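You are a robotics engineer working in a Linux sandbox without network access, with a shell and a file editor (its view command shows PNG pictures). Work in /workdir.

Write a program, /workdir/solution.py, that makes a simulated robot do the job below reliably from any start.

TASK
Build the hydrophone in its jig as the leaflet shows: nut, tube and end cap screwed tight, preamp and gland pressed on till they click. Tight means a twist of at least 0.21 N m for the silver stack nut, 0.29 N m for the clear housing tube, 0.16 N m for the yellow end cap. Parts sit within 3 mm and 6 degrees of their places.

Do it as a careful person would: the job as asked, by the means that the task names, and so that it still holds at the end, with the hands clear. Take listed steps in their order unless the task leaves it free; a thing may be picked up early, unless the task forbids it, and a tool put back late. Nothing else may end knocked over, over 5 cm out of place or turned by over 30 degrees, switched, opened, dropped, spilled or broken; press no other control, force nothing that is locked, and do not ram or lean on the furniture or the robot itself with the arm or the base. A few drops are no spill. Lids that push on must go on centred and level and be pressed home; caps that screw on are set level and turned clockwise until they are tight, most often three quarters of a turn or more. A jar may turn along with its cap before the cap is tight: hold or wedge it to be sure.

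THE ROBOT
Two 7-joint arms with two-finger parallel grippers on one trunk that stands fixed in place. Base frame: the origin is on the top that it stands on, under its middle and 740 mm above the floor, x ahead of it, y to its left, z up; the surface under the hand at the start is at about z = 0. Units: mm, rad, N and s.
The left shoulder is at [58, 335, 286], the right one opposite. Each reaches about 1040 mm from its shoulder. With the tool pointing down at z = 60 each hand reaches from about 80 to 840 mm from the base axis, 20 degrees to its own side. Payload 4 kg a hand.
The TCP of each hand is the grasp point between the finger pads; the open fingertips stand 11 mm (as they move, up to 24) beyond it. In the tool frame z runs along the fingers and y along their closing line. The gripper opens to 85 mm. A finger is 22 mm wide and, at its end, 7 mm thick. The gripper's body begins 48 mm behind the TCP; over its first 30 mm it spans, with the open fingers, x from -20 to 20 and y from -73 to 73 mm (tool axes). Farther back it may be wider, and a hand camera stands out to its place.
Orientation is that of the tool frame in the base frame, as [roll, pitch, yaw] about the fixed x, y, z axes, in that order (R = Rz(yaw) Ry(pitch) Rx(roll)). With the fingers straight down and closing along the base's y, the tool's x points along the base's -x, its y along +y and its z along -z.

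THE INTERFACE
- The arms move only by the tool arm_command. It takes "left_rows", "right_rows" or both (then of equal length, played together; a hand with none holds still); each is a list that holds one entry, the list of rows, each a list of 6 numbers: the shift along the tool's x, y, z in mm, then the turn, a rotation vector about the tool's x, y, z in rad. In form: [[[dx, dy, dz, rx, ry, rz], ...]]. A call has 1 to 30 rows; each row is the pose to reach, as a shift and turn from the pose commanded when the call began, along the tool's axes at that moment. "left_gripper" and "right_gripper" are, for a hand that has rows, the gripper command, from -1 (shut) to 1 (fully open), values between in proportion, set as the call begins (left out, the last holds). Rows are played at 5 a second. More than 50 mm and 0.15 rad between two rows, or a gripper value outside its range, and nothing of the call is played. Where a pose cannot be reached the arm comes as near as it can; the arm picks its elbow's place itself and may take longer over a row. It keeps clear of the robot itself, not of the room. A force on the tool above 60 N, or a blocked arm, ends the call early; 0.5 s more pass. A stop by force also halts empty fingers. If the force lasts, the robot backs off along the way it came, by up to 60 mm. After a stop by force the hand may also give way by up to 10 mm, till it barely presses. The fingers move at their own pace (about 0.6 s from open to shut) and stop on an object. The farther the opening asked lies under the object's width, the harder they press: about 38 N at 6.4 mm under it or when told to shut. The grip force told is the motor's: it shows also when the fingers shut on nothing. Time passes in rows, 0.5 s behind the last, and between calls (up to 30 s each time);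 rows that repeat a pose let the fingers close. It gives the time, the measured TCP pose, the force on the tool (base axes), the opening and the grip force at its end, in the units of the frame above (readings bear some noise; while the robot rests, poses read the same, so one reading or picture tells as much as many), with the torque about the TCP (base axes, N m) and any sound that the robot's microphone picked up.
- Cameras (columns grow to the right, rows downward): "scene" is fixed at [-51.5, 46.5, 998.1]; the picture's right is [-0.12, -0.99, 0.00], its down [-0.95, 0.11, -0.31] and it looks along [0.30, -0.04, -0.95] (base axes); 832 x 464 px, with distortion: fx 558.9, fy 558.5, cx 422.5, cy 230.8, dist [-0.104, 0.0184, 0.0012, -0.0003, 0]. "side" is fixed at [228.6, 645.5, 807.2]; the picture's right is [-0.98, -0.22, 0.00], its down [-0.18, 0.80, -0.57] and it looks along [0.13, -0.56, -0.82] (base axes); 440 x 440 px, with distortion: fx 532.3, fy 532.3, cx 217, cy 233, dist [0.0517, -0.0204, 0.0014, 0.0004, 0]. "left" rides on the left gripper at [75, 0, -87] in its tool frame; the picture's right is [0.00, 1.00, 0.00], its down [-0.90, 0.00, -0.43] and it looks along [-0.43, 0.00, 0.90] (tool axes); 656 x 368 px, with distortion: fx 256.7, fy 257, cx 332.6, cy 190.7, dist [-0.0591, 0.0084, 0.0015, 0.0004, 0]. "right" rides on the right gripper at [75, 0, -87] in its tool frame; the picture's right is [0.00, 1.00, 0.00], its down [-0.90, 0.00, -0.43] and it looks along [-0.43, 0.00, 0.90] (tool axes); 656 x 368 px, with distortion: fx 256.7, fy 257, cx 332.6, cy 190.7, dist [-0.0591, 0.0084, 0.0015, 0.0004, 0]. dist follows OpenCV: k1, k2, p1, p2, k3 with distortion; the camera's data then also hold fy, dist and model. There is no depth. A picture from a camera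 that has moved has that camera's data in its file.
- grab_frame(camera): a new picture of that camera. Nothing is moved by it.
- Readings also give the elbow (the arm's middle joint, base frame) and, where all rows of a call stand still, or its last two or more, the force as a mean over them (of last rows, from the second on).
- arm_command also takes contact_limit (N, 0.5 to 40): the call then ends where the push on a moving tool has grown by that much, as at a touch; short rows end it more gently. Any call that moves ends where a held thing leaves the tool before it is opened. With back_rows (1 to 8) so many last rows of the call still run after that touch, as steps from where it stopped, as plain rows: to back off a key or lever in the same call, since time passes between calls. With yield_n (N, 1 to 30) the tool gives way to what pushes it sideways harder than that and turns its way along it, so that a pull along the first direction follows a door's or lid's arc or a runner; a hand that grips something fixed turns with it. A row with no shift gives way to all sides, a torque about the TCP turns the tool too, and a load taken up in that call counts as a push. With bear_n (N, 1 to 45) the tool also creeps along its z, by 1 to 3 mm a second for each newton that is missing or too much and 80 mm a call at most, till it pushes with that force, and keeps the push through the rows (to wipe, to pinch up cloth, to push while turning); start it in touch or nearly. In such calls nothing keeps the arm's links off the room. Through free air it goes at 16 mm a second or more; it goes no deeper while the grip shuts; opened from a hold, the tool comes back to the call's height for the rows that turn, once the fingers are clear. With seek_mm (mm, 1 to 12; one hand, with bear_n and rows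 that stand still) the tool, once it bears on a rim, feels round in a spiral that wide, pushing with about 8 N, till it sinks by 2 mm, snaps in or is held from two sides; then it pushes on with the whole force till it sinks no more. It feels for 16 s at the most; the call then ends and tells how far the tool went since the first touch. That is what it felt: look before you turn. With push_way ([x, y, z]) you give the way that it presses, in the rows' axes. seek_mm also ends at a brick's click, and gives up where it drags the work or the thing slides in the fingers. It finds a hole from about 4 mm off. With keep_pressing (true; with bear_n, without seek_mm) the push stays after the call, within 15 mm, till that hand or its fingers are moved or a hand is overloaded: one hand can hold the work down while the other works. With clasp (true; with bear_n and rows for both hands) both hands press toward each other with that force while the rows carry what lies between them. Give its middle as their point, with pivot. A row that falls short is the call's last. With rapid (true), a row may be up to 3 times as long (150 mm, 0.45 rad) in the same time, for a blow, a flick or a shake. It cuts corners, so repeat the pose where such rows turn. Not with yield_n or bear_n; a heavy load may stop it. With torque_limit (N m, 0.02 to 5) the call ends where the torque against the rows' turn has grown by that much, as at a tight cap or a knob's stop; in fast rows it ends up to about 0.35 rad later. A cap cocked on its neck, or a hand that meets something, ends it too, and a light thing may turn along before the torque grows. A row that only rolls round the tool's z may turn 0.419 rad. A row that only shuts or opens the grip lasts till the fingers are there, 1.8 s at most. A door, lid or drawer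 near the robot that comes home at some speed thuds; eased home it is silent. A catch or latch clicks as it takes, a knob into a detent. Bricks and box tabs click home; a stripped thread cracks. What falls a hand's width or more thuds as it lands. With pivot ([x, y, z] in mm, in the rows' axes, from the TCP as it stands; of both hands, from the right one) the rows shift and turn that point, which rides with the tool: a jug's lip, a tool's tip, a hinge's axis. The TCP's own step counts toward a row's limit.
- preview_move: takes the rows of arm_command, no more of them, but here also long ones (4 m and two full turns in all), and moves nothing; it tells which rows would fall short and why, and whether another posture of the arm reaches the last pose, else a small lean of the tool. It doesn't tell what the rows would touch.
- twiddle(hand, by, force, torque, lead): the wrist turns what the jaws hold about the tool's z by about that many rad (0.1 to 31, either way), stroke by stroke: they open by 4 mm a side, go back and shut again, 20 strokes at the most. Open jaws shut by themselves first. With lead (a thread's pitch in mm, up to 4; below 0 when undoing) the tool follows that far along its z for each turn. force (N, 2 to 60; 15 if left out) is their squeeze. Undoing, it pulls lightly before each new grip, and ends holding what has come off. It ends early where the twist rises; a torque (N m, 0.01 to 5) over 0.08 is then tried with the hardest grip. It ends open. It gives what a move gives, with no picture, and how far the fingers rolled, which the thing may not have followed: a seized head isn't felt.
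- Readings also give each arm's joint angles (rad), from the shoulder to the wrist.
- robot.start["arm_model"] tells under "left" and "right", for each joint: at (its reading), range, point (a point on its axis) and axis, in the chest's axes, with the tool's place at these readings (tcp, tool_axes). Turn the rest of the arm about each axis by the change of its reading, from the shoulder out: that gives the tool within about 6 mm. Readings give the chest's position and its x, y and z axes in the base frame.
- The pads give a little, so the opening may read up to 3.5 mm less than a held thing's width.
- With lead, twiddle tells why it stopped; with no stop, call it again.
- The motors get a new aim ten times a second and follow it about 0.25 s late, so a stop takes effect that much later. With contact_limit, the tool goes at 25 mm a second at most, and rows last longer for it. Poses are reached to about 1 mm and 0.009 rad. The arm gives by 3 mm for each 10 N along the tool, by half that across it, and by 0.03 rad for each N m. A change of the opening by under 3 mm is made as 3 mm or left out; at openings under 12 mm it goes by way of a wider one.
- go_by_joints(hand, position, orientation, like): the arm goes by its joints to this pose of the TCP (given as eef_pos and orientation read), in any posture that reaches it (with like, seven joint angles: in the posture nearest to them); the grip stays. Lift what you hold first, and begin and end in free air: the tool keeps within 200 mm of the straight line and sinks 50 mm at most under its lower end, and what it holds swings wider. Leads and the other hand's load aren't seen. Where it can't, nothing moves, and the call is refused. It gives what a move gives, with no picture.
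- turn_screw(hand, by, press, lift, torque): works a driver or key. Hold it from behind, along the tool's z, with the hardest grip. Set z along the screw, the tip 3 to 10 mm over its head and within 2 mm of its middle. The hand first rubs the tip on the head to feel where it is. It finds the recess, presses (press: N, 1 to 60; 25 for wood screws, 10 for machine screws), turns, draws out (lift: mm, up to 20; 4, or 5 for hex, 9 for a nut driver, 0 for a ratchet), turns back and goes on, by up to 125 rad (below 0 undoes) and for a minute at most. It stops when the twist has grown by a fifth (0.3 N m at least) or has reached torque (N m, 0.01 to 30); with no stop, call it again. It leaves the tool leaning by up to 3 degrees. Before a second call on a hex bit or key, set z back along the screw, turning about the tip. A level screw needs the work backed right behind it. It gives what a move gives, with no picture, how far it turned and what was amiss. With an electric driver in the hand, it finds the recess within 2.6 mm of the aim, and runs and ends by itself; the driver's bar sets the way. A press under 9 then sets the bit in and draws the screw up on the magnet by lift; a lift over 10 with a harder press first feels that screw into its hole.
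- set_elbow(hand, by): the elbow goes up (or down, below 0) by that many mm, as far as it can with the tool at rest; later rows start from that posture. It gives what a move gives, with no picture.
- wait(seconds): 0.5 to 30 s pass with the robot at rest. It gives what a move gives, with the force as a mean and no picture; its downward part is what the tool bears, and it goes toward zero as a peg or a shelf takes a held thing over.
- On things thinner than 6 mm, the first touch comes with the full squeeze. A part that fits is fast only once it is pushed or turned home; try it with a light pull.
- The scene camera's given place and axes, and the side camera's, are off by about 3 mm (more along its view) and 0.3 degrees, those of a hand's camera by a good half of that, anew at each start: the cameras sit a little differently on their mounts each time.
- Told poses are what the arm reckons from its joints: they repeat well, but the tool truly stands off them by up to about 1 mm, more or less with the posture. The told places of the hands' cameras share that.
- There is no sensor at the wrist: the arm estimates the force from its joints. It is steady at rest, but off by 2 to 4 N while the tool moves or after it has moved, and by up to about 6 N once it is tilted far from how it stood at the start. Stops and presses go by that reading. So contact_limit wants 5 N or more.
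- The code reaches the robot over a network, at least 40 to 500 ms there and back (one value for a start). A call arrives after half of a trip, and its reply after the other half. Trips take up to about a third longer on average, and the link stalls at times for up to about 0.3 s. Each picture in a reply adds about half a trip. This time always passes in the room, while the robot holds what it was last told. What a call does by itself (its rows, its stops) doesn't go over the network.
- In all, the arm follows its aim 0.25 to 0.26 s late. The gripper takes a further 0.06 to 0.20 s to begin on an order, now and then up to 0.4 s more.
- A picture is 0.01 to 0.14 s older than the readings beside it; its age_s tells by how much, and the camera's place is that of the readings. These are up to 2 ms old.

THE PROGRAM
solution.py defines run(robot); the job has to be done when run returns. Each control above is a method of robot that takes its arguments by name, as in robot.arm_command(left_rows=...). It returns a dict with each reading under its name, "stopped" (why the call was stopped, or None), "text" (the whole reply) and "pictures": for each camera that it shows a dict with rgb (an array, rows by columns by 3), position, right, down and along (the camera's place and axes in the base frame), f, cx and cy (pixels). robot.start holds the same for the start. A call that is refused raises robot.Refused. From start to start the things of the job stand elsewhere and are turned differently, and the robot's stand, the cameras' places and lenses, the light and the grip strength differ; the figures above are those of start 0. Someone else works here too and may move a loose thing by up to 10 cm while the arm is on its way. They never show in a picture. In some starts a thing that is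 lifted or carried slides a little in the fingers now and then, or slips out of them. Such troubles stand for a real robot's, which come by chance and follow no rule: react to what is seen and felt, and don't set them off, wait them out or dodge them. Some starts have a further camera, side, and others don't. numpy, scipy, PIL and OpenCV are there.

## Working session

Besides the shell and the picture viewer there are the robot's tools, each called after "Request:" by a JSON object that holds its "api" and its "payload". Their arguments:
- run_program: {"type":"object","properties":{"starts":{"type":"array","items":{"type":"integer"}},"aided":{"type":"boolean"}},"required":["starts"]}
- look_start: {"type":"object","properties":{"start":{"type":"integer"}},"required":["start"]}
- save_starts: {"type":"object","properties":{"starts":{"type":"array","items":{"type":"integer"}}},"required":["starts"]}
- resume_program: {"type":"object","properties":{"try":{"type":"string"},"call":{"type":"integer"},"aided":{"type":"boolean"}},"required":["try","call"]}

Start 0 reads:
t: 0.0
left_eef_pos: [463.2, 283.8, 286.1]
left_orientation: [3.141, 0.0, -3.142]
left_contact_force: [0.0, 0.0, 0.0]
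left_moment: [0.0, 0.0, 0.0]
left_width: 85.2
left_grip_force: 0.1
left_joint angles: [-0.428, 0.342, -0.738, 1.609, 0.239, 1.283, 2.791]
left_elbow: [182.0, 393.1, 684.0]
right_eef_pos: [444.4, -115.9, 253.1]
right_orientation: [-3.142, -0.004, 3.136]
right_contact_force: [0.0, 0.0, 0.0]
right_moment: [0.0, 0.0, 0.0]
right_width: 85.2
right_grip_force: 0.1
right_joint angles: [0.131, 0.417, -0.541, 1.576, 0.223, 1.213, 2.423]
right_elbow: [227.1, -314.0, 672.2]
chest position: [0.2, -0.0, 285.7]
chest axes: [[1.0, 0.0004, 0.0], [-0.0004, 1.0, 0.0], [0.0, 0.0, 1.0]]
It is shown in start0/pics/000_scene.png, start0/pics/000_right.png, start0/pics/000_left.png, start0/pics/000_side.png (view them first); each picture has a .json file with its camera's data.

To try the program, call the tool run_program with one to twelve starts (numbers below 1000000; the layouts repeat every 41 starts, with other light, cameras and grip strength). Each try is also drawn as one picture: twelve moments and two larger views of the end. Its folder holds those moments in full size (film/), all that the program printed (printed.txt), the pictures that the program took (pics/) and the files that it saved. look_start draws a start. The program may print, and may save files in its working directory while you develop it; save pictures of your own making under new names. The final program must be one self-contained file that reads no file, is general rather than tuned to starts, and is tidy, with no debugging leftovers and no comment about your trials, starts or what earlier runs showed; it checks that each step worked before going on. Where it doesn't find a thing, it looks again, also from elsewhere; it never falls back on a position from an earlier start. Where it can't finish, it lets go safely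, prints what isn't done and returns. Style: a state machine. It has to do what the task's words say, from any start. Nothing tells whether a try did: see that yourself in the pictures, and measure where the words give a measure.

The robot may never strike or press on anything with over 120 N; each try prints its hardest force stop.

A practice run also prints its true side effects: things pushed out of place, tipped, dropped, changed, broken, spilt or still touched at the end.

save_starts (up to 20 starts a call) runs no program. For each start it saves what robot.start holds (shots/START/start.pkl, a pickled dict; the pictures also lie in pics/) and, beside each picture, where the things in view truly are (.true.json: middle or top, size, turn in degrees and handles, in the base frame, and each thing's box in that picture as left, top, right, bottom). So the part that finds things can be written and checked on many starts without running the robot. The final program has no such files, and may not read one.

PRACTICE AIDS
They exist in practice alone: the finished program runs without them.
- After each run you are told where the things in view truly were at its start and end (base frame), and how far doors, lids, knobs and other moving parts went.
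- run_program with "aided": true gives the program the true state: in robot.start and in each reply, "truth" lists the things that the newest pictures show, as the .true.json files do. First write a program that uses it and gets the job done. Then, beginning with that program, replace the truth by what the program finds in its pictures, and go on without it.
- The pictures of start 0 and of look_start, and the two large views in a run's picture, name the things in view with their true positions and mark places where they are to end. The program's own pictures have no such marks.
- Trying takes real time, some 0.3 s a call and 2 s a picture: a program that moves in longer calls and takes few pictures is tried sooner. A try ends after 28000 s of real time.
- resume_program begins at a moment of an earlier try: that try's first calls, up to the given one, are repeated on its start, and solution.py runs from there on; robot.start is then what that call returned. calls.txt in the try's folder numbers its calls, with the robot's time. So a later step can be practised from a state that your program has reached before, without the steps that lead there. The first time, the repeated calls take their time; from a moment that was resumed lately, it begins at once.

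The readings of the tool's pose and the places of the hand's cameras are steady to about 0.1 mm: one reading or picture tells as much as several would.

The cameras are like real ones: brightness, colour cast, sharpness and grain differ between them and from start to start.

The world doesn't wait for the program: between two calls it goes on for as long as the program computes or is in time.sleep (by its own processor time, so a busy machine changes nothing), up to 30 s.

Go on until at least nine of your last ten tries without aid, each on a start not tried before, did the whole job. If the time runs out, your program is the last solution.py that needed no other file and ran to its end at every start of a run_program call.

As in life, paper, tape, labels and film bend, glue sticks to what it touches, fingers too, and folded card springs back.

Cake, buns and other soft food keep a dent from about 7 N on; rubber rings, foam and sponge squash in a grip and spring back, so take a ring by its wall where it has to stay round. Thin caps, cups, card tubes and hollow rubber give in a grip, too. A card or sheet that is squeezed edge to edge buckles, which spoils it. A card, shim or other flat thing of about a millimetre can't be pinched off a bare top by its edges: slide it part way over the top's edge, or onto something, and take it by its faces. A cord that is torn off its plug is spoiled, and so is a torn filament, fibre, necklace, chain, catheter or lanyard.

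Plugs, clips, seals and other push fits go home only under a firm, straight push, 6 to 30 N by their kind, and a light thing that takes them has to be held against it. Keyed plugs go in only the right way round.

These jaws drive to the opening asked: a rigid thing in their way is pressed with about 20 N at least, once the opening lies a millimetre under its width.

```bash
cd /workdir && ls -laR . | head -60 && cat start0/pics/*.json
```

```text
.:
total 16
drwxr-xr-x  4 agent agent 4096 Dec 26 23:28 .
drwxr-xr-x 22 root  root  4096 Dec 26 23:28 ..
drwxr-xr-x  2 agent agent 4096 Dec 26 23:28 pics
drwxr-xr-x  3 agent agent 4096 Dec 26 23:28 start0

./pics:
total 8
drwxr-xr-x 2 agent agent 4096 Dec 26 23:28 .
drwxr-xr-x 4 agent agent 4096 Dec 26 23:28 ..

./start0:
total 12
drwxr-xr-x 3 agent agent 4096 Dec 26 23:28 .
drwxr-xr-x 4 agent agent 4096 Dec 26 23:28 ..
drwxr-xr-x 2 agent agent 4096 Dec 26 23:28 pics

./start0/pics:
total 1480
drwxr-xr-x 2 agent agent   4096 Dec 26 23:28 .
drwxr-xr-x 3 agent agent   4096 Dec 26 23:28 ..
-rw-r--r-- 1 agent agent    270 Jan  1  1970 000_left.json
-rw-r--r-- 1 agent agent 316202 Jan  1  1970 000_left.png
-rw-r--r-- 1 agent agent    272 Jan  1  1970 000_right.json
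-rw-r--r-- 1 agent agent 281827 Jan  1  1970 000_right.png
-rw-r--r-- 1 agent agent    272 Jan  1  1970 000_scene.json
-rw-r--r-- 1 agent agent 569045 Jan  1  1970 000_scene.png
-rw-r--r-- 1 agent agent    273 Jan  1  1970 000_side.json
-rw-r--r-- 1 agent agent 318443 Jan  1  1970 000_side.png
{"position": [388.1, 283.5, 373.2], "right": [0.0003, 1.0, 0.0006], "down": [0.9029, -0.0005, 0.4297], "along": [0.4297, 0.0003, -0.9029], "f": 256.7, "cx": 332.6, "cy": 190.7, "fy": 257.0, "dist": [-0.0591, 0.0084, 0.0015, 0.0004, 0], "model": "radial", "age_s": 0.022}{"position": [370.0, -115.5, 340.6], "right": [0.0067, 1.0, 0.0012], "down": [0.9041, -0.0066, 0.4273], "along": [0.4273, -0.0018, -0.9041], "f": 256.7, "cx": 332.6, "cy": 190.7, "fy": 257.0, "dist": [-0.0591, 0.0084, 0.0015, 0.0004, 0], "model": "radial", "age_s": 0.035}{"position": [-51.5, 46.5, 998.1], "right": [-0.1183, -0.993, 0.0], "down": [-0.9451, 0.1126, -0.3069], "along": [0.3048, -0.0363, -0.9517], "f": 558.9, "cx": 422.5, "cy": 230.8, "fy": 558.5, "dist": [-0.104, 0.0184, 0.0012, -0.0003, 0], "model": "radial", "age_s": 0.067}{"position": [228.6, 645.5, 807.2], "right": [-0.9758, -0.2186, 0.0], "down": [-0.1792, 0.7998, -0.5728], "along": [0.1252, -0.559, -0.8197], "f": 532.3, "cx": 217.0, "cy": 233.0, "fy": 532.3, "dist": [0.0517, -0.0204, 0.0014, 0.0004, 0], "model": "radial", "age_s": 0.108}
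```

View /workdir/start0/pics/000_scene.png

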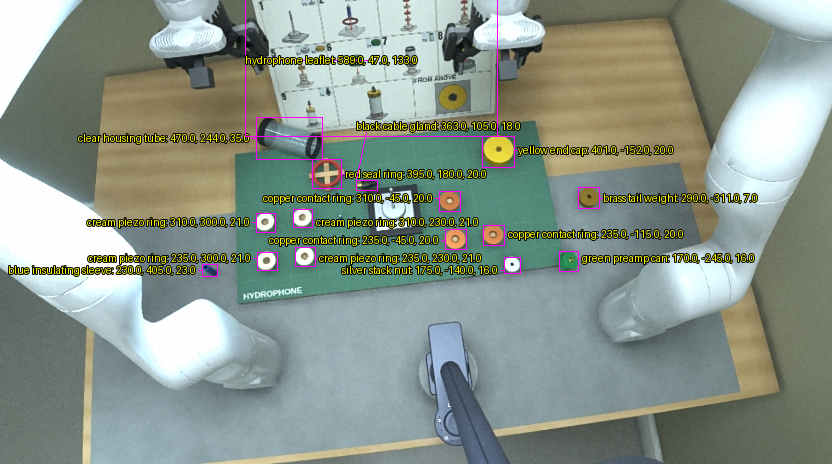

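View /workdir/start0/pics/000_right.png

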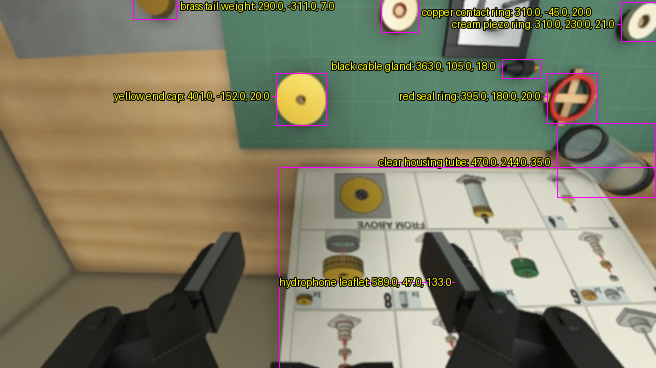

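View /workdir/start0/pics/000_left.png

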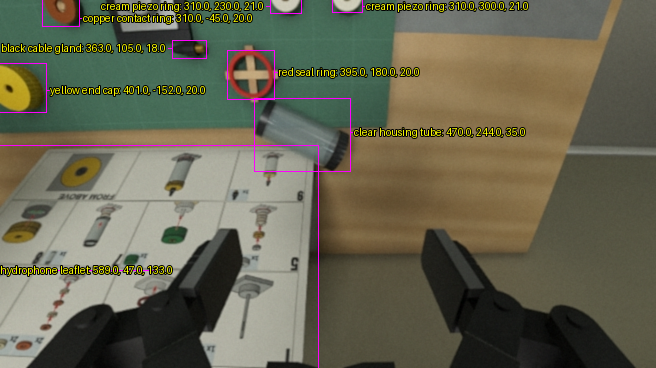

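View /workdir/start0/pics/000_side.png

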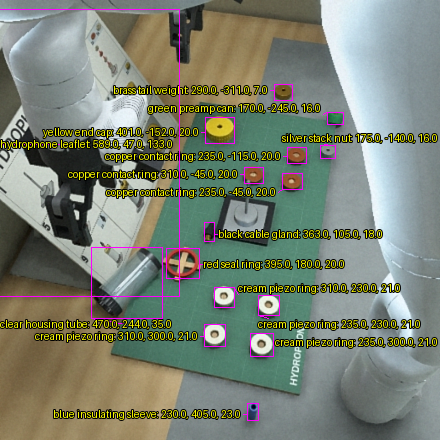

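Request:
{"api": "save_starts", "payload": {"starts": [0,1,2,3,4,5,6,7,8,9,10,11,12,13,14,15,16,17,18,19]}}

```text
shots/0: start.pkl, pics/000_scene.true.json, pics/000_right.true.json, pics/000_left.true.json, pics/000_side.true.json
shots/1: start.pkl, pics/000_scene.true.json, pics/000_right.true.json, pics/000_left.true.json, pics/000_side.true.json
shots/2: start.pkl, pics/000_scene.true.json, pics/000_right.true.json, pics/000_left.true.json, pics/000_side.true.json
shots/3: start.pkl, pics/000_scene.true.json, pics/000_right.true.json, pics/000_left.true.json, pics/000_side.true.json
shots/4: start.pkl, pics/000_scene.true.json, pics/000_right.true.json, pics/000_left.true.json, pics/000_side.true.json
shots/5: start.pkl, pics/000_scene.true.json, pics/000_right.true.json, pics/000_left.true.json, pics/000_side.true.json
shots/6: start.pkl, pics/000_scene.true.json, pics/000_right.true.json, pics/000_left.true.json, pics/000_side.true.json
shots/7: start.pkl, pics/000_scene.true.json, pics/000_right.true.json, pics/000_left.true.json, pics/000_side.true.json
shots/8: start.pkl, pics/000_scene.true.json, pics/000_right.true.json, pics/000_left.true.json, pics/000_side.true.json
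shots/9: start.pkl, pics/000_scene.true.json, pics/000_right.true.json, pics/000_left.true.json, pics/000_side.true.json
shots/10: start.pkl, pics/000_scene.true.json, pics/000_right.true.json, pics/000_left.true.json, pics/000_side.true.json
shots/11: start.pkl, pics/000_scene.true.json, pics/000_right.true.json, pics/000_left.true.json, pics/000_side.true.json
shots/12: start.pkl, pics/000_scene.true.json, pics/000_right.true.json, pics/000_left.true.json, pics/000_side.true.json
shots/13: start.pkl, pics/000_scene.true.json, pics/000_right.true.json, pics/000_left.true.json, pics/000_side.true.json
shots/14: start.pkl, pics/000_scene.true.json, pics/000_right.true.json, pics/000_left.true.json, pics/000_side.true.json
shots/15: start.pkl, pics/000_scene.true.json, pics/000_right.true.json, pics/000_left.true.json, pics/000_side.true.json
shots/16: start.pkl, pics/000_scene.true.json, pics/000_right.true.json, pics/000_left.true.json, pics/000_side.true.json
shots/17: start.pkl, pics/000_scene.true.json, pics/000_right.true.json, pics/000_left.true.json, pics/000_side.true.json
shots/18: start.pkl, pics/000_scene.true.json, pics/000_right.true.json, pics/000_left.true.json, pics/000_side.true.json
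shots/19: start.pkl, pics/000_scene.true.json, pics/000_right.true.json, pics/000_left.true.json, pics/000_side.true.json
```

```bash
cd /workdir && nproc && free -g && python3 -c "import cv2, scipy, numpy, sys; print(cv2.__version__, scipy.__version__, numpy.__version__, sys.version)"; pip list 2>/dev/null | head -50
```

```text
2
               total        used        free      shared  buff/cache   available
Mem:               3           0           3           0           0           3
Swap:              0           0           0
4.12.0 1.16.1 2.3.5 3.13.15 (main, Aug  5 2026, 12:25:43) [GCC 15.3.0]
```

```bash
cd /workdir && ls -R shots/0; cat shots/0/pics/000_scene.true.json; echo; python3 -c "
import pickle
s=pickle.load(open('shots/0/start.pkl','rb'))
for k,v in s.items():
    if k=='pictures':
        for c,p in v.items(): print(c,{a:(b.shape if a=='rgb' else b) for a,b in p.items()})
    else: print(k,repr(v))
"
```

```text
shots/0:
pics
start.pkl

shots/0/pics:
000_left.json
000_left.png
000_left.true.json
000_right.json
000_right.png
000_right.true.json
000_scene.json
000_scene.png
000_scene.true.json
000_side.json
000_side.png
000_side.true.json
{"time_s": 0.0, "things": [{"name": "red seal ring", "centre": [395.0, 180.0, 20.0], "size": [57.0, 57.0, 5.0], "yaw": -88.0, "tilt": 0, "foot_top_z": [17.0, 22.0], "box": [312, 159, 341, 188]}, {"name": "blue insulating sleeve", "centre": [230.0, 405.0, 23.0], "size": [12.0, 12.0, 45.0], "yaw": -38.0, "tilt": 0, "foot_top_z": [0.0, 45.0], "box": [202, 264, 217, 276]}, {"name": "cream piezo ring", "centre": [310.0, 230.0, 21.0], "size": [34.0, 34.0, 8.0], "yaw": -94.0, "tilt": 0, "foot_top_z": [17.0, 25.0], "box": [293, 209, 312, 227]}, {"name": "copper contact ring", "centre": [235.0, -45.0, 20.0], "size": [38.0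, 38.0, 5.0], "yaw": -85.0, "tilt": 0, "foot_top_z": [17.0, 22.0], "box": [445, 229, 466, 249]}, {"name": "cream piezo ring", "centre": [310.0, 300.0, 21.0], "size": [34.0, 34.0, 8.0], "yaw": -89.0, "tilt": 0, "foot_top_z": [17.0, 25.0], "box": [256, 213, 275, 232]}, {"name": "copper contact ring", "centre": [235.0, -115.0, 20.0], "size": [38.0, 38.0, 5.0], "yaw": -89.0, "tilt": 0, "foot_top_z": [17.0, 22.0], "box": [483, 225, 504, 245]}, {"name": "cream piezo ring", "centre": [235.0, 230.0, 21.0], "size": [34.0, 34.0, 8.0], "yaw": -89.0, "tilt": 0, "foot_top_z": [17.0, 25.0], "box": [295, 247, 315, 266]}, {"name": "copper contact ring", "centre": [310.0, -45.0, 20.0], "size": [38.0, 38.0, 5.0], "yaw": -90.0, "tilt": 0, "foot_top_z": [17.0, 22.0], "box": [439, 191, 460, 211]}, {"name": "cream piezo ring", "centre": [235.0, 300.0, 21.0], "size": [34.0, 34.0, 8.0], "yaw": -94.0, "tilt": 0, "foot_top_z": [17.0, 25.0], "box": [257, 252, 277, 270]}, {"name": "brass tail weight", "centre": [290.0, -311.0, 7.0], "size": [38.0, 38.0, 14.0], "yaw": 78.0, "tilt": 0, "foot_top_z": [0.0, 14.0], "box": [578, 187, 599, 208]}, {"name": "silver stack nut", "centre": [175.0, -140.0, 16.0], "size": [28.0, 28.0, 14.0], "yaw": 60.0, "tilt": 0, "foot_top_z": [9.0, 23.0], "box": [504, 257, 520, 273]}, {"name": "green preamp can", "centre": [170.0, -245.0, 16.0], "size": [34.0, 34.0, 18.0], "yaw": -24.0, "tilt": 30, "foot_top_z": [-3.0, 35.0], "box": [559, 251, 578, 271]}, {"name": "clear housing tube", "centre": [470.0, 244.0, 35.0], "size": [56.0, 56.0, 112.0], "yaw": -25.0, "tilt": 86, "foot_top_z": [-7.0, 76.0], "box": [256, 117, 322, 159]}, {"name": "yellow end cap", "centre": [401.0, -152.0, 20.0], "size": [58.0, 58.0, 20.0], "yaw": -137.0, "tilt": 0, "foot_top_z": [10.0, 30.0], "box": [482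, 136, 514, 167]}, {"name": "black cable gland", "centre": [363.0, 105.0, 18.0], "size": [19.0, 19.0, 39.0], "yaw": -179.0, "tilt": 90, "foot_top_z": [7.0, 30.0], "box": [356, 180, 377, 190]}, {"name": "hydrophone leaflet", "centre": [589.0, 47.0, 133.0], "size": [420.0, 193.0, 265.0], "yaw": -90.0, "tilt": 0, "foot_top_z": [0.0, 265.0], "box": [245, -18, 497, 136]}]}
stopped None
text 't: 0.0\nleft_eef_pos: [463.2, 283.8, 286.1]\nleft_orientation: [3.141, 0.0, -3.142]\nleft_contact_force: [0.0, 0.0, 0.0]\nleft_moment: [0.0, 0.0, 0.0]\nleft_width: 85.2\nleft_grip_force: 0.1\nleft_joint angles: [-0.428, 0.342, -0.738, 1.609, 0.239, 1.283, 2.791]\nleft_elbow: [182.0, 393.1, 684.0]\nright_eef_pos: [444.4, -115.9, 253.1]\nright_orientation: [-3.142, -0.004, 3.136]\nright_contact_force: [0.0, 0.0, 0.0]\nright_moment: [0.0, 0.0, 0.0]\nright_width: 85.2\nright_grip_force: 0.1\nright_joint angles: [0.131, 0.417, -0.541, 1.576, 0.223, 1.213, 2.423]\nright_elbow: [227.1, -314.0, 672.2]\nchest position: [0.2, -0.0, 285.7]\nchest axes: [[1.0, 0.0004, 0.0], [-0.0004, 1.0, 0.0], [0.0, 0.0, 1.0]]'
t 0.0
left_eef_pos [463.2, 283.8, 286.1]
left_orientation [3.141, 0.0, -3.142]
left_contact_force [0.0, 0.0, 0.0]
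left_moment [0.0, 0.0, 0.0]
left_width 85.2
left_grip_force 0.1
left_joint angles [-0.428, 0.342, -0.738, 1.609, 0.239, 1.283, 2.791]
left_elbow [182.0, 393.1, 684.0]
right_eef_pos [444.4, -115.9, 253.1]
right_orientation [-3.142, -0.004, 3.136]
right_contact_force [0.0, 0.0, 0.0]
right_moment [0.0, 0.0, 0.0]
right_width 85.2
right_grip_force 0.1
right_joint angles [0.131, 0.417, -0.541, 1.576, 0.223, 1.213, 2.423]
right_elbow [227.1, -314.0, 672.2]
chest position [0.2, -0.0, 285.7]
chest axes [[1.0, 0.0004, 0.0], [-0.0004, 1.0, 0.0], [0.0, 0.0, 1.0]]
scene {'position': array([-51.5,  46.5, 998.1]), 'right': array([-0.1183, -0.993 ,  0.    ]), 'down': array([-0.9451,  0.1126, -0.3069]), 'along': array([ 0.3048, -0.0363, -0.9517]), 'f': 558.9, 'cx': 422.5, 'cy': 230.8, 'fy': 558.5, 'dist': array([-0.104 ,  0.0184,  0.0012, -0.0003,  0.    ]), 'model': 'radial', 'age_s': 0.067, 'rgb': (464, 832, 3)}
right {'position': array([ 370. , -115.5,  340.6]), 'right': array([0.0067, 1.    , 0.0012]), 'down': array([ 0.9041, -0.0066,  0.4273]), 'along': array([ 0.4273, -0.0018, -0.9041]), 'f': 256.7, 'cx': 332.6, 'cy': 190.7, 'fy': 257.0, 'dist': array([-0.0591,  0.0084,  0.0015,  0.0004,  0.    ]), 'model': 'radial', 'age_s': 0.035, 'rgb': (368, 656, 3)}
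left {'position': array([388.1, 283.5, 373.2]), 'right': array([3.e-04, 1.e+00, 6.e-04]), 'down': array([ 9.029e-01, -5.000e-04,  4.297e-01]), 'along': array([ 4.297e-01,  3.000e-04, -9.029e-01]), 'f': 256.7, 'cx': 332.6, 'cy': 190.7, 'fy': 257.0, 'dist': array([-0.0591,  0.0084,  0.0015,  0.0004,  0.    ]), 'model': 'radial', 'age_s': 0.022, 'rgb': (368, 656, 3)}
side {'position': array([228.6, 645.5, 807.2]), 'right': array([-0.9758, -0.2186,  0.    ]), 'down': array([-0.1792,  0.7998, -0.5728]), 'along': array([ 0.1252, -0.559 , -0.8197]), 'f': 532.3, 'cx': 217.0, 'cy': 233.0, 'fy': 532.3, 'dist': array([ 0.0517, -0.0204,  0.0014,  0.0004,  0.    ]), 'model': 'radial', 'age_s': 0.108, 'rgb': (440, 440, 3)}
arm_model {'left': {'at': [-0.42778, 0.34278, -0.7388, 1.60902, 0.23824, 1.28264, 2.79113], 'range': [[-3.05433, 3.05433], [-2.19911, 2.19911], [-3.05433, 3.05433], [0.03491, 2.53073], [-3.05433, 3.05433], [-2.04204, 2.04204], [-3.05433, 3.05433]], 'point': [[60.0, 330.0, -128.3], [57.8, 334.9, 0.0], [119.5, 370.0, 198.2], [182.1, 393.4, 397.8], [368.1, 318.9, 339.9], [463.4, 283.9, 309.8], [463.3, 283.7, 142.4]], 'axis': [[0.0, 0.0, -1.0], [-0.4149, 0.9099, 0.0], [0.3058, 0.1395, 0.9418], [0.2704, 0.9358, -0.2264], [0.9005, -0.3289, -0.2843], [0.3431, 0.9393, -0.0001], [-0.0001, 0.0, -1.0]], 'slides': [False, False, False, False, False, False, False], 'tcp': [463.3, 283.7, 0.3], 'tool_axes': [[-1.0, -0.0002, 0.0001], [-0.0002, 1.0, 0.0], [-0.0001, 0.0, -1.0]]}, 'right': {'at': [0.1316, 0.41748, -0.5414, 1.57533, 0.2227, 1.213, 2.42164], 'range': [[-3.05433, 3.05433], [-2.19911, 2.19911], [-3.05433, 3.05433], [0.03491, 2.53073], [-3.05433, 3.05433], [-2.04204, 2.04204], [-3.05433, 3.05433]], 'point': [[60.0, -330.0, -128.3], [60.7, -335.3, 0.0], [146.1, -330.5, 192.3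], [227.0, -314.2, 386.0], [370.7, -181.4, 314.0], [445.5, -116.2, 276.8], [444.9, -116.0, 109.3]], 'axis': [[0.0, 0.0, 1.0], [-0.1312, 0.9914, 0.0], [-0.402, -0.0532, -0.9141], [-0.5794, 0.7878, 0.209], [-0.7072, -0.6134, 0.3516], [-0.6546, 0.7559, 0.0022], [0.0027, -0.0006, 1.0]], 'slides': [False, False, False, False, False, False, False], 'tcp': [444.6, -115.9, -32.7], 'tool_axes': [[-1.0, 0.0062, 0.0027], [0.0062, 1.0, 0.0006], [-0.0027, 0.0006, -1.0]]}}
```

```bash
cd /workdir && python3 -c "
import json,pickle
for i in range(20):
    s=pickle.load(open(f'shots/{i}/start.pkl','rb'))
    print('==',i,list(s['pictures']),s['left_eef_pos'],s['right_eef_pos'],s['pictures']['scene']['position'],s['pictures']['scene']['rgb'].shape,s['pictures']['scene']['f'],s['pictures']['left']['rgb'].shape,s['pictures']['left']['f'], s['chest position'])
    t=json.load(open(f'shots/{i}/pics/000_scene.true.json'))
    for th in t['things']:
        print('   ',th['name'],th['centre'],th['size'],th['yaw'],th['tilt'],th['foot_top_z'])
" | head -200
```

```text
== 0 ['scene', 'right', 'left', 'side'] [463.2, 283.8, 286.1] [444.4, -115.9, 253.1] [-51.5  46.5 998.1] (464, 832, 3) 558.9 (368, 656, 3) 256.7 [0.2, -0.0, 285.7]
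    red seal ring [395.0, 180.0, 20.0] [57.0, 57.0, 5.0] -88.0 0 [17.0, 22.0]
    blue insulating sleeve [230.0, 405.0, 23.0] [12.0, 12.0, 45.0] -38.0 0 [0.0, 45.0]
    cream piezo ring [310.0, 230.0, 21.0] [34.0, 34.0, 8.0] -94.0 0 [17.0, 25.0]
    copper contact ring [235.0, -45.0, 20.0] [38.0, 38.0, 5.0] -85.0 0 [17.0, 22.0]
    cream piezo ring [310.0, 300.0, 21.0] [34.0, 34.0, 8.0] -89.0 0 [17.0, 25.0]
    copper contact ring [235.0, -115.0, 20.0] [38.0, 38.0, 5.0] -89.0 0 [17.0, 22.0]
    cream piezo ring [235.0, 230.0, 21.0] [34.0, 34.0, 8.0] -89.0 0 [17.0, 25.0]
    copper contact ring [310.0, -45.0, 20.0] [38.0, 38.0, 5.0] -90.0 0 [17.0, 22.0]
    cream piezo ring [235.0, 300.0, 21.0] [34.0, 34.0, 8.0] -94.0 0 [17.0, 25.0]
    brass tail weight [290.0, -311.0, 7.0] [38.0, 38.0, 14.0] 78.0 0 [0.0, 14.0]
    silver stack nut [175.0, -140.0, 16.0] [28.0, 28.0, 14.0] 60.0 0 [9.0, 23.0]
    green preamp can [170.0, -245.0, 16.0] [34.0, 34.0, 18.0] -24.0 30 [-3.0, 35.0]
    clear housing tube [470.0, 244.0, 35.0] [56.0, 56.0, 112.0] -25.0 86 [-7.0, 76.0]
    yellow end cap [401.0, -152.0, 20.0] [58.0, 58.0, 20.0] -137.0 0 [10.0, 30.0]
    black cable gland [363.0, 105.0, 18.0] [19.0, 19.0, 39.0] -179.0 90 [7.0, 30.0]
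    hydrophone leaflet [589.0, 47.0, 133.0] [420.0, 193.0, 265.0] -90.0 0 [0.0, 265.0]
== 1 ['scene', 'right', 'left', 'side'] [474.3, 265.4, 254.0] [412.9, -203.0, 357.1] [-66.1  10.5 948.6] (464, 832, 3) 533.5 (368, 656, 3) 256.7 [-0.1, -0.1, 285.9]
    red seal ring [395.0, 80.0, 20.0] [57.0, 57.0, 5.0] -88.0 0 [17.0, 22.0]
    blue insulating sleeve [255.0, 82.0, 32.0] [12.0, 12.0, 45.0] -92.0 0 [9.0, 54.0]
    cream piezo ring [310.0, 130.0, 21.0] [34.0, 34.0, 8.0] -94.0 0 [17.0, 25.0]
    copper contact ring [235.0, -145.0, 20.0] [38.0, 38.0, 5.0] -85.0 0 [17.0, 22.0]
    cream piezo ring [310.0, 200.0, 21.0] [34.0, 34.0, 8.0] -89.0 0 [17.0, 25.0]
    copper contact ring [235.0, -215.0, 20.0] [38.0, 38.0, 5.0] -89.0 0 [17.0, 22.0]
    cream piezo ring [235.0, 130.0, 21.0] [34.0, 34.0, 8.0] -89.0 0 [17.0, 25.0]
    copper contact ring [310.0, -145.0, 20.0] [38.0, 38.0, 5.0] -90.0 0 [17.0, 22.0]
    cream piezo ring [235.0, 200.0, 21.0] [34.0, 34.0, 8.0] -94.0 0 [17.0, 25.0]
    brass tail weight [310.0, -215.0, 16.0] [38.0, 38.0, 14.0] -92.0 0 [9.0, 23.0]
    silver stack nut [166.0, -241.0, 16.0] [28.0, 28.0, 14.0] -60.0 0 [9.0, 23.0]
    green preamp can [200.0, -293.0, 18.0] [34.0, 34.0, 18.0] 91.0 0 [9.0, 27.0]
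    clear housing tube [484.0, 192.0, 33.0] [56.0, 56.0, 112.0] -76.0 84 [-11.0, 77.0]
    yellow end cap [370.0, -317.0, 19.0] [58.0, 58.0, 20.0] 98.0 0 [9.0, 29.0]
    black cable gland [427.0, -187.0, 18.0] [19.0, 19.0, 39.0] -138.0 90 [7.0, 30.0]
    hydrophone leaflet [593.0, -60.0, 133.0] [420.0, 193.0, 265.0] -92.0 0 [0.0, 265.0]
== 2 ['scene', 'right', 'left', 'side'] [405.1, 217.6, 349.2] [362.3, -102.5, 352.7] [-27.   73.  972.1] (464, 832, 3) 566.7 (368, 656, 3) 256.7 [0.2, -0.1, 285.9]
    red seal ring [445.0, 130.0, 20.0] [57.0, 57.0, 5.0] -88.0 0 [17.0, 22.0]
    blue insulating sleeve [319.0, 339.0, 23.0] [12.0, 12.0, 45.0] -160.0 0 [0.0, 45.0]
    cream piezo ring [360.0, 180.0, 21.0] [34.0, 34.0, 8.0] -94.0 0 [17.0, 25.0]
    copper contact ring [285.0, -95.0, 20.0] [38.0, 38.0, 5.0] -85.0 0 [17.0, 22.0]
    cream piezo ring [360.0, 250.0, 21.0] [34.0, 34.0, 8.0] -89.0 0 [17.0, 25.0]
    copper contact ring [285.0, -165.0, 20.0] [38.0, 38.0, 5.0] -89.0 0 [17.0, 22.0]
    cream piezo ring [285.0, 180.0, 21.0] [34.0, 34.0, 8.0] -89.0 0 [17.0, 25.0]
    copper contact ring [360.0, -95.0, 20.0] [38.0, 38.0, 5.0] -90.0 0 [17.0, 22.0]
    cream piezo ring [285.0, 250.0, 21.0] [34.0, 34.0, 8.0] -94.0 0 [17.0, 25.0]
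    brass tail weight [360.0, -225.0, 16.0] [38.0, 38.0, 14.0] 31.0 0 [9.0, 23.0]
    silver stack nut [147.0, -221.0, 7.0] [28.0, 28.0, 14.0] -43.0 0 [0.0, 14.0]
    green preamp can [293.0, -287.0, 18.0] [34.0, 34.0, 18.0] -76.0 0 [9.0, 27.0]
    clear housing tube [457.0, 317.0, 35.0] [56.0, 56.0, 112.0] 57.0 83 [0.0, 69.0]
    yellow end cap [450.0, -110.0, 19.0] [58.0, 58.0, 20.0] -86.0 0 [9.0, 29.0]
    black cable gland [431.0, -266.0, 19.0] [19.0, 19.0, 39.0] 137.0 90 [9.0, 28.0]
    hydrophone foot [355.0, 10.0, 66.0] [72.0, 72.0, 114.0] -90.0 0 [9.0, 123.0]
== 3 ['scene', 'right', 'left', 'side'] [434.1, 151.5, 329.9] [497.7, -219.1, 299.7] [ -42.4   -5.1 1028.3] (464, 832, 3) 520.7 (368, 656, 3) 256.7 [-0.2, -0.2, 285.7]
    red seal ring [395.0, 80.0, 20.0] [57.0, 57.0, 5.0] -88.0 0 [17.0, 22.0]
    blue insulating sleeve [168.0, 185.0, 32.0] [12.0, 12.0, 45.0] 143.0 0 [9.0, 54.0]
    cream piezo ring [310.0, 130.0, 21.0] [34.0, 34.0, 8.0] -94.0 0 [17.0, 25.0]
    copper contact ring [235.0, -145.0, 20.0] [38.0, 38.0, 5.0] -85.0 0 [17.0, 22.0]
    cream piezo ring [310.0, 200.0, 21.0] [34.0, 34.0, 8.0] -89.0 0 [17.0, 25.0]
    copper contact ring [235.0, -215.0, 20.0] [38.0, 38.0, 5.0] -89.0 0 [17.0, 22.0]
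    cream piezo ring [235.0, 130.0, 21.0] [34.0, 34.0, 8.0] -89.0 0 [17.0, 25.0]
    copper contact ring [310.0, -145.0, 20.0] [38.0, 38.0, 5.0] -90.0 0 [17.0, 22.0]
    cream piezo ring [235.0, 200.0, 21.0] [34.0, 34.0, 8.0] -94.0 0 [17.0, 25.0]
    brass tail weight [272.0, -302.0, 16.0] [38.0, 38.0, 14.0] -117.0 0 [9.0, 23.0]
    silver stack nut [184.0, -254.0, 16.0] [28.0, 28.0, 14.0] 86.0 0 [9.0, 23.0]
    green preamp can [323.0, -402.0, 9.0] [34.0, 34.0, 18.0] 94.0 0 [0.0, 18.0]
    clear housing tube [373.0, 290.0, 32.0] [56.0, 56.0, 112.0] 62.0 97 [-3.0, 66.0]
    yellow end cap [425.0, -82.0, 19.0] [58.0, 58.0, 20.0] 16.0 0 [9.0, 29.0]
    black cable gland [424.0, -185.0, 19.0] [19.0, 19.0, 39.0] 56.0 90 [9.0, 28.0]
    hydrophone leaflet [588.0, -12.0, 133.0] [420.0, 193.0, 265.0] -89.0 0 [0.0, 265.0]
== 4 ['scene', 'right', 'left', 'side'] [490.8, 233.4, 275.9] [434.1, -151.2, 319.9] [ -4.6 121.7 993.1] (464, 832, 3) 525.6 (368, 656, 3) 256.7 [0.0, 0.1, 285.8]
    red seal ring [445.0, 130.0, 20.0] [57.0, 57.0, 5.0] -88.0 0 [17.0, 22.0]
    blue insulating sleeve [268.0, 296.0, 32.0] [12.0, 12.0, 45.0] -56.0 0 [9.0, 54.0]
    cream piezo ring [360.0, 180.0, 21.0] [34.0, 34.0, 8.0] -94.0 0 [17.0, 25.0]
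    copper contact ring [285.0, -95.0, 20.0] [38.0, 38.0, 5.0] -85.0 0 [17.0, 22.0]
    cream piezo ring [360.0, 250.0, 21.0] [34.0, 34.0, 8.0] -89.0 0 [17.0, 25.0]
    copper contact ring [285.0, -165.0, 20.0] [38.0, 38.0, 5.0] -89.0 0 [17.0, 22.0]
    cream piezo ring [285.0, 180.0, 21.0] [34.0, 34.0, 8.0] -89.0 0 [17.0, 25.0]
    copper contact ring [360.0, -95.0, 20.0] [38.0, 38.0, 5.0] -90.0 0 [17.0, 22.0]
    cream piezo ring [285.0, 250.0, 21.0] [34.0, 34.0, 8.0] -94.0 0 [17.0, 25.0]
    brass tail weight [323.0, -344.0, 7.0] [38.0, 38.0, 14.0] 13.0 0 [0.0, 14.0]
    silver stack nut [89.0, -179.0, 7.0] [28.0, 28.0, 14.0] -103.0 0 [0.0, 14.0]
    green preamp can [202.0, -311.0, 9.0] [34.0, 34.0, 18.0] -18.0 0 [0.0, 18.0]
    clear housing tube [412.0, 339.0, 27.0] [56.0, 56.0, 112.0] -176.0 91 [-2.0, 56.0]
    yellow end cap [450.0, -110.0, 19.0] [58.0, 58.0, 20.0] -85.0 0 [9.0, 29.0]
    black cable gland [409.0, -51.0, 19.0] [19.0, 19.0, 39.0] -16.0 90 [9.0, 28.0]
    hydrophone leaflet [630.0, 24.0, 133.0] [420.0, 193.0, 265.0] -89.0 0 [0.0, 265.0]
== 5 ['scene', 'right', 'left', 'side'] [423.7, 178.6, 297.6] [409.1, -210.5, 348.3] [  -8.9 -168.3 1017.2] (464, 832, 3) 555.8 (368, 656, 3) 256.7 [0.1, 0.0, 285.9]
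    red seal ring [445.0, 80.0, 20.0] [57.0, 57.0, 5.0] -88.0 0 [17.0, 22.0]
    blue insulating sleeve [397.0, 312.0, 23.0] [12.0, 12.0, 45.0] -127.0 0 [0.0, 45.0]
    cream piezo ring [360.0, 130.0, 21.0] [34.0, 34.0, 8.0] -94.0 0 [17.0, 25.0]
    copper contact ring [285.0, -145.0, 20.0] [38.0, 38.0, 5.0] -85.0 0 [17.0, 22.0]
    cream piezo ring [360.0, 200.0, 21.0] [34.0, 34.0, 8.0] -89.0 0 [17.0, 25.0]
    copper contact ring [285.0, -215.0, 20.0] [38.0, 38.0, 5.0] -89.0 0 [17.0, 22.0]
    cream piezo ring [285.0, 130.0, 21.0] [34.0, 34.0, 8.0] -89.0 0 [17.0, 25.0]
    copper contact ring [360.0, -145.0, 20.0] [38.0, 38.0, 5.0] -90.0 0 [17.0, 22.0]
    cream piezo ring [285.0, 200.0, 21.0] [34.0, 34.0, 8.0] -94.0 0 [17.0, 25.0]
    brass tail weight [373.0, -229.0, 16.0] [38.0, 38.0, 14.0] 142.0 0 [9.0, 23.0]
    silver stack nut [226.0, -237.0, 16.0] [28.0, 28.0, 14.0] 4.0 0 [9.0, 23.0]
    green preamp can [362.0, -337.0, 18.0] [34.0, 34.0, 18.0] 120.0 0 [9.0, 27.0]
    clear housing tube [484.0, 176.0, 35.0] [56.0, 56.0, 112.0] -113.0 90 [2.0, 68.0]
    yellow end cap [478.0, -328.0, 19.0] [58.0, 58.0, 20.0] -104.0 0 [9.0, 29.0]
    black cable gland [419.0, -147.0, 18.0] [19.0, 19.0, 39.0] -140.0 90 [7.0, 30.0]
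    hydrophone foot [355.0, -40.0, 66.0] [72.0, 72.0, 114.0] -90.0 0 [9.0, 123.0]
== 6 ['scene', 'right', 'left', 'side'] [405.4, 216.6, 356.2] [485.7, -244.7, 312.9] [ -93.4   69.9 1034.2] (464, 832, 3) 560.5 (368, 656, 3) 256.7 [-0.0, 0.1, 285.9]
    red seal ring [445.0, 130.0, 20.0] [57.0, 57.0, 5.0] -88.0 0 [17.0, 22.0]
    blue insulating sleeve [391.0, 340.0, 23.0] [12.0, 12.0, 45.0] -60.0 0 [0.0, 45.0]
    cream piezo ring [360.0, 180.0, 21.0] [34.0, 34.0, 8.0] -94.0 0 [17.0, 25.0]
    copper contact ring [285.0, -95.0, 20.0] [38.0, 38.0, 5.0] -85.0 0 [17.0, 22.0]
    cream piezo ring [360.0, 250.0, 21.0] [34.0, 34.0, 8.0] -89.0 0 [17.0, 25.0]
    copper contact ring [285.0, -165.0, 20.0] [38.0, 38.0, 5.0] -89.0 0 [17.0, 22.0]
    cream piezo ring [285.0, 180.0, 21.0] [34.0, 34.0, 8.0] -89.0 0 [17.0, 25.0]
    copper contact ring [360.0, -95.0, 20.0] [38.0, 38.0, 5.0] -90.0 0 [17.0, 22.0]
    cream piezo ring [285.0, 250.0, 21.0] [34.0, 34.0, 8.0] -94.0 0 [17.0, 25.0]
    brass tail weight [219.0, -202.0, 16.0] [38.0, 38.0, 14.0] 130.0 0 [9.0, 23.0]
    silver stack nut [361.0, -201.0, 16.0] [28.0, 28.0, 14.0] 115.0 0 [9.0, 23.0]
    green preamp can [216.0, -324.0, 9.0] [34.0, 34.0, 18.0] 115.0 0 [0.0, 18.0]
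    clear housing tube [445.0, -6.0, 36.0] [56.0, 56.0, 112.0] 77.0 91 [7.0, 65.0]
    yellow end cap [468.0, -339.0, 10.0] [58.0, 58.0, 20.0] -96.0 0 [0.0, 20.0]
    black cable gland [421.0, 68.0, 19.0] [19.0, 19.0, 39.0] -144.0 90 [9.0, 28.0]
    hydrophone leaflet [635.0, -9.0, 133.0] [420.0, 193.0, 265.0] -88.0 0 [0.0, 265.0]
== 7 ['scene', 'right', 'left', 'side'] [511.2, 362.7, 285.8] [458.5, -37.2, 360.3] [  -2.7   69.3 1039. ] (464, 832, 3) 498.6 (368, 656, 3) 256.7 [-0.1, -0.2, 285.7]
    red seal ring [395.0, 180.0, 20.0] [57.0, 57.0, 5.0] -88.0 0 [17.0, 22.0]
    blue insulating sleeve [277.0, 184.0, 32.0] [12.0, 12.0, 45.0] 87.0 0 [9.0, 54.0]
    cream piezo ring [310.0, 230.0, 21.0] [34.0, 34.0, 8.0] -94.0 0 [17.0, 25.0]
    copper contact ring [235.0, -45.0, 20.0] [38.0, 38.0, 5.0] -85.0 0 [17.0, 22.0]
    cream piezo ring [310.0, 300.0, 21.0] [34.0, 34.0, 8.0] -89.0 0 [17.0, 25.0]
    copper contact ring [235.0, -115.0, 20.0] [38.0, 38.0, 5.0] -89.0 0 [17.0, 22.0]
    cream piezo ring [235.0, 230.0, 21.0] [34.0, 34.0, 8.0] -89.0 0 [17.0, 25.0]
    copper contact ring [310.0, -45.0, 20.0] [38.0, 38.0, 5.0] -90.0 0 [17.0, 22.0]
    cream piezo ring [235.0, 300.0, 21.0] [34.0, 34.0, 8.0] -94.0 0 [17.0, 25.0]
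    brass tail weight [338.0, -308.0, 7.0] [38.0, 38.0, 14.0] 127.0 0 [0.0, 14.0]
    silver stack nut [195.0, -213.0, 16.0] [28.0, 28.0, 14.0] -50.0 0 [9.0, 23.0]
    green preamp can [92.0, -171.0, 9.0] [34.0, 34.0, 18.0] 161.0 0 [0.0, 18.0]
    clear housing tube [439.0, 336.0, 36.0] [56.0, 56.0, 112.0] 32.0 91 [7.0, 65.0]
    yellow end cap [402.0, 99.0, 19.0] [58.0, 58.0, 20.0] 80.0 0 [9.0, 29.0]
    black cable gland [427.0, -203.0, 19.0] [19.0, 19.0, 39.0] 139.0 90 [9.0, 28.0]
    hydrophone leaflet [585.0, 60.0, 133.0] [420.0, 193.0, 265.0] -90.0 0 [0.0, 265.0]
== 8 ['scene', 'right', 'left', 'side'] [439.2, 135.3, 270.2] [465.9, -279.8, 330.8] [ 111.6 -126.7 1053.7] (464, 832, 3) 516.8 (368, 656, 3) 256.7 [-0.1, -0.1, 285.7]
    red seal ring [395.0, 30.0, 20.0] [57.0, 57.0, 5.0] -88.0 0 [17.0, 22.0]
    blue insulating sleeve [348.0, -23.0, 32.0] [12.0, 12.0, 45.0] 173.0 0 [9.0, 54.0]
    cream piezo ring [310.0, 80.0, 21.0] [34.0, 34.0, 8.0] -94.0 0 [17.0, 25.0]
    copper contact ring [235.0, -195.0, 20.0] [38.0, 38.0, 5.0] -85.0 0 [17.0, 22.0]
    cream piezo ring [310.0, 150.0, 21.0] [34.0, 34.0, 8.0] -89.0 0 [17.0, 25.0]
    copper contact ring [235.0, -265.0, 20.0] [38.0, 38.0, 5.0] -89.0 0 [17.0, 22.0]
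    cream piezo ring [235.0, 80.0, 21.0] [34.0, 34.0, 8.0] -89.0 0 [17.0, 25.0]
    copper contact ring [310.0, -195.0, 20.0] [38.0, 38.0, 5.0] -90.0 0 [17.0, 22.0]
    cream piezo ring [235.0, 150.0, 21.0] [34.0, 34.0, 8.0] -94.0 0 [17.0, 25.0]
    brass tail weight [252.0, -347.0, 16.0] [38.0, 38.0, 14.0] 168.0 0 [9.0, 23.0]
    silver stack nut [288.0, -452.0, 7.0] [28.0, 28.0, 14.0] -173.0 0 [0.0, 14.0]
    green preamp can [195.0, -319.0, 18.0] [34.0, 34.0, 18.0] 14.0 0 [9.0, 27.0]
    clear housing tube [367.0, 240.0, 32.0] [56.0, 56.0, 112.0] 91.0 97 [-3.0, 67.0]
    yellow end cap [400.0, -132.0, 19.0] [58.0, 58.0, 20.0] -114.0 0 [9.0, 29.0]
    black cable gland [397.0, -406.0, 9.0] [19.0, 19.0, 39.0] -92.0 90 [-2.0, 21.0]
    hydrophone leaflet [592.0, -87.0, 133.0] [420.0, 193.0, 265.0] -92.0 0 [0.0, 265.0]
== 9 ['scene', 'right', 'left', 'side'] [437.2, 323.3, 282.0] [368.5, -73.6, 340.9] [  50.1  -54.7 1039.5] (464, 832, 3) 516.9 (368, 656, 3) 256.7 [-0.1, 0.1, 285.7]
    red seal ring [395.0, 130.0, 20.0] [57.0, 57.0, 5.0] -88.0 0 [17.0, 22.0]
    blue insulating sleeve [297.0, 77.0, 32.0] [12.0, 12.0, 45.0] 17.0 0 [9.0, 54.0]
    cream piezo ring [310.0, 180.0, 21.0] [34.0, 34.0, 8.0] -94.0 0 [17.0, 25.0]
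    copper contact ring [235.0, -95.0, 20.0] [38.0, 38.0, 5.0] -85.0 0 [17.0, 22.0]
    cream piezo ring [310.0, 250.0, 21.0] [34.0, 34.0, 8.0] -89.0 0 [17.0, 25.0]
    copper contact ring [235.0, -165.0, 20.0] [38.0, 38.0, 5.0] -89.0 0 [17.0, 22.0]
    cream piezo ring [235.0, 180.0, 21.0] [34.0, 34.0, 8.0] -89.0 0 [17.0, 25.0]
    copper contact ring [310.0, -95.0, 20.0] [38.0, 38.0, 5.0] -90.0 0 [17.0, 22.0]
    cream piezo ring [235.0, 250.0, 21.0] [34.0, 34.0, 8.0] -94.0 0 [17.0, 25.0]
    brass tail weight [336.0, -202.0, 16.0] [38.0, 38.0, 14.0] -56.0 0 [9.0, 23.0]
    silver stack nut [168.0, -266.0, 16.0] [28.0, 28.0, 14.0] 139.0 0 [9.0, 23.0]
    green preamp can [254.0, -361.0, 9.0] [34.0, 34.0, 18.0] 47.0 0 [0.0, 18.0]
    clear housing tube [389.0, 314.0, 35.0] [56.0, 56.0, 112.0] 130.0 83 [-6.0, 76.0]
    yellow end cap [407.0, -23.0, 19.0] [58.0, 58.0, 20.0] 119.0 0 [9.0, 29.0]
    black cable gland [434.0, -233.0, 18.0] [19.0, 19.0, 39.0] -89.0 90 [7.0, 30.0]
    hydrophone foot [305.0, 10.0, 66.0] [72.0, 72.0, 114.0] -90.0 0 [9.0, 123.0]
== 10 ['scene', 'right', 'left', 'side'] [422.6, 181.1, 327.4] [411.9, -204.2, 341.0] [  -8.8   45.4 1002.3] (464, 832, 3) 561.4 (368, 656, 3) 256.7 [-0.0, -0.0, 285.9]
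    red seal ring [445.0, 80.0, 20.0] [57.0, 57.0, 5.0] -88.0 0 [17.0, 22.0]
    blue insulating sleeve [242.0, 167.0, 32.0] [12.0, 12.0, 45.0] -29.0 0 [9.0, 54.0]
    cream piezo ring [360.0, 130.0, 21.0] [34.0, 34.0, 8.0] -94.0 0 [17.0, 25.0]
    copper contact ring [285.0, -145.0, 20.0] [38.0, 38.0, 5.0] -85.0 0 [17.0, 22.0]
    cream piezo ring [360.0, 200.0, 21.0] [34.0, 34.0, 8.0] -89.0 0 [17.0, 25.0]
    copper contact ring [285.0, -215.0, 20.0] [38.0, 38.0, 5.0] -89.0 0 [17.0, 22.0]
    cream piezo ring [285.0, 130.0, 21.0] [34.0, 34.0, 8.0] -89.0 0 [17.0, 25.0]
    copper contact ring [360.0, -145.0, 20.0] [38.0, 38.0, 5.0] -90.0 0 [17.0, 22.0]
    cream piezo ring [285.0, 200.0, 21.0] [34.0, 34.0, 8.0] -94.0 0 [17.0, 25.0]
    brass tail weight [401.0, -246.0, 16.0] [38.0, 38.0, 14.0] -176.0 0 [9.0, 23.0]
    silver stack nut [193.0, -198.0, 7.0] [28.0, 28.0, 14.0] -96.0 0 [0.0, 14.0]
    green preamp can [204.0, -390.0, 9.0] [34.0, 34.0, 18.0] 107.0 0 [0.0, 18.0]
    clear housing tube [505.0, 256.0, 36.0] [56.0, 56.0, 112.0] 65.0 90 [8.0, 64.0]
    yellow end cap [421.0, -360.0, 15.0] [58.0, 58.0, 20.0] -133.0 11 [-2.0, 33.0]
    black cable gland [429.0, -70.0, 19.0] [19.0, 19.0, 39.0] -107.0 90 [9.0, 28.0]
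    hydrophone foot [355.0, -40.0, 66.0] [72.0, 72.0, 114.0] -90.0 0 [9.0, 123.0]
== 11 ['scene', 'right', 'left', 'side'] [422.5, 181.1, 301.4] [495.0, -225.0, 281.2] [ 41.4 -83.6 994.5] (464, 832, 3) 473.7 (368, 656, 3) 256.7 [0.0, -0.2, 285.7]
    red seal ring [395.0, 180.0, 20.0] [57.0, 57.0, 5.0] -88.0 0 [17.0, 22.0]
    blue insulating sleeve [244.0, 139.0, 32.0] [12.0, 12.0, 45.0] -171.0 0 [9.0, 54.0]
    cream piezo ring [310.0, 230.0, 21.0] [34.0, 34.0, 8.0] -94.0 0 [17.0, 25.0]
    copper contact ring [235.0, -45.0, 20.0] [38.0, 38.0, 5.0] -85.0 0 [17.0, 22.0]
    cream piezo ring [310.0, 300.0, 21.0] [34.0, 34.0, 8.0] -89.0 0 [17.0, 25.0]
    copper contact ring [235.0, -115.0, 20.0] [38.0, 38.0, 5.0] -89.0 0 [17.0, 22.0]
    cream piezo ring [235.0, 230.0, 21.0] [34.0, 34.0, 8.0] -89.0 0 [17.0, 25.0]
    copper contact ring [310.0, -45.0, 20.0] [38.0, 38.0, 5.0] -90.0 0 [17.0, 22.0]
    cream piezo ring [235.0, 300.0, 21.0] [34.0, 34.0, 8.0] -94.0 0 [17.0, 25.0]
    brass tail weight [269.0, -243.0, 15.0] [38.0, 38.0, 14.0] 170.0 29 [-2.0, 32.0]
    silver stack nut [48.0, -157.0, 7.0] [28.0, 28.0, 14.0] 82.0 0 [0.0, 14.0]
    green preamp can [350.0, -294.0, 9.0] [34.0, 34.0, 18.0] 26.0 0 [0.0, 18.0]Exception ignored on flushing sys.stdout:
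BrokenPipeError: [Errno 32] Broken pipe
```

```bash
cd /workdir && mkdir -p v && python3 -c "
import pickle,cv2,numpy as np
for g in range(5):
    ims=[]
    for i in range(g*4,g*4+4):
        s=pickle.load(open(f'shots/{i}/start.pkl','rb'))
        im=s['pictures']['scene']['rgb'][:,:,::-1]
        im=cv2.resize(im,(832,int(im.shape[0]*832/im.shape[1])))
        c=np.zeros((630,832,3),np.uint8); c[:im.shape[0]]=im[:630]
        cv2.putText(c,str(i),(5,25),0,1,(0,0,255),2)
        ims.append(c)
    cv2.imwrite(f'v/sc{g}.png',np.vstack([np.hstack(ims[:2]),np.hstack(ims[2:])]))
"
```

```text
(no output)
```

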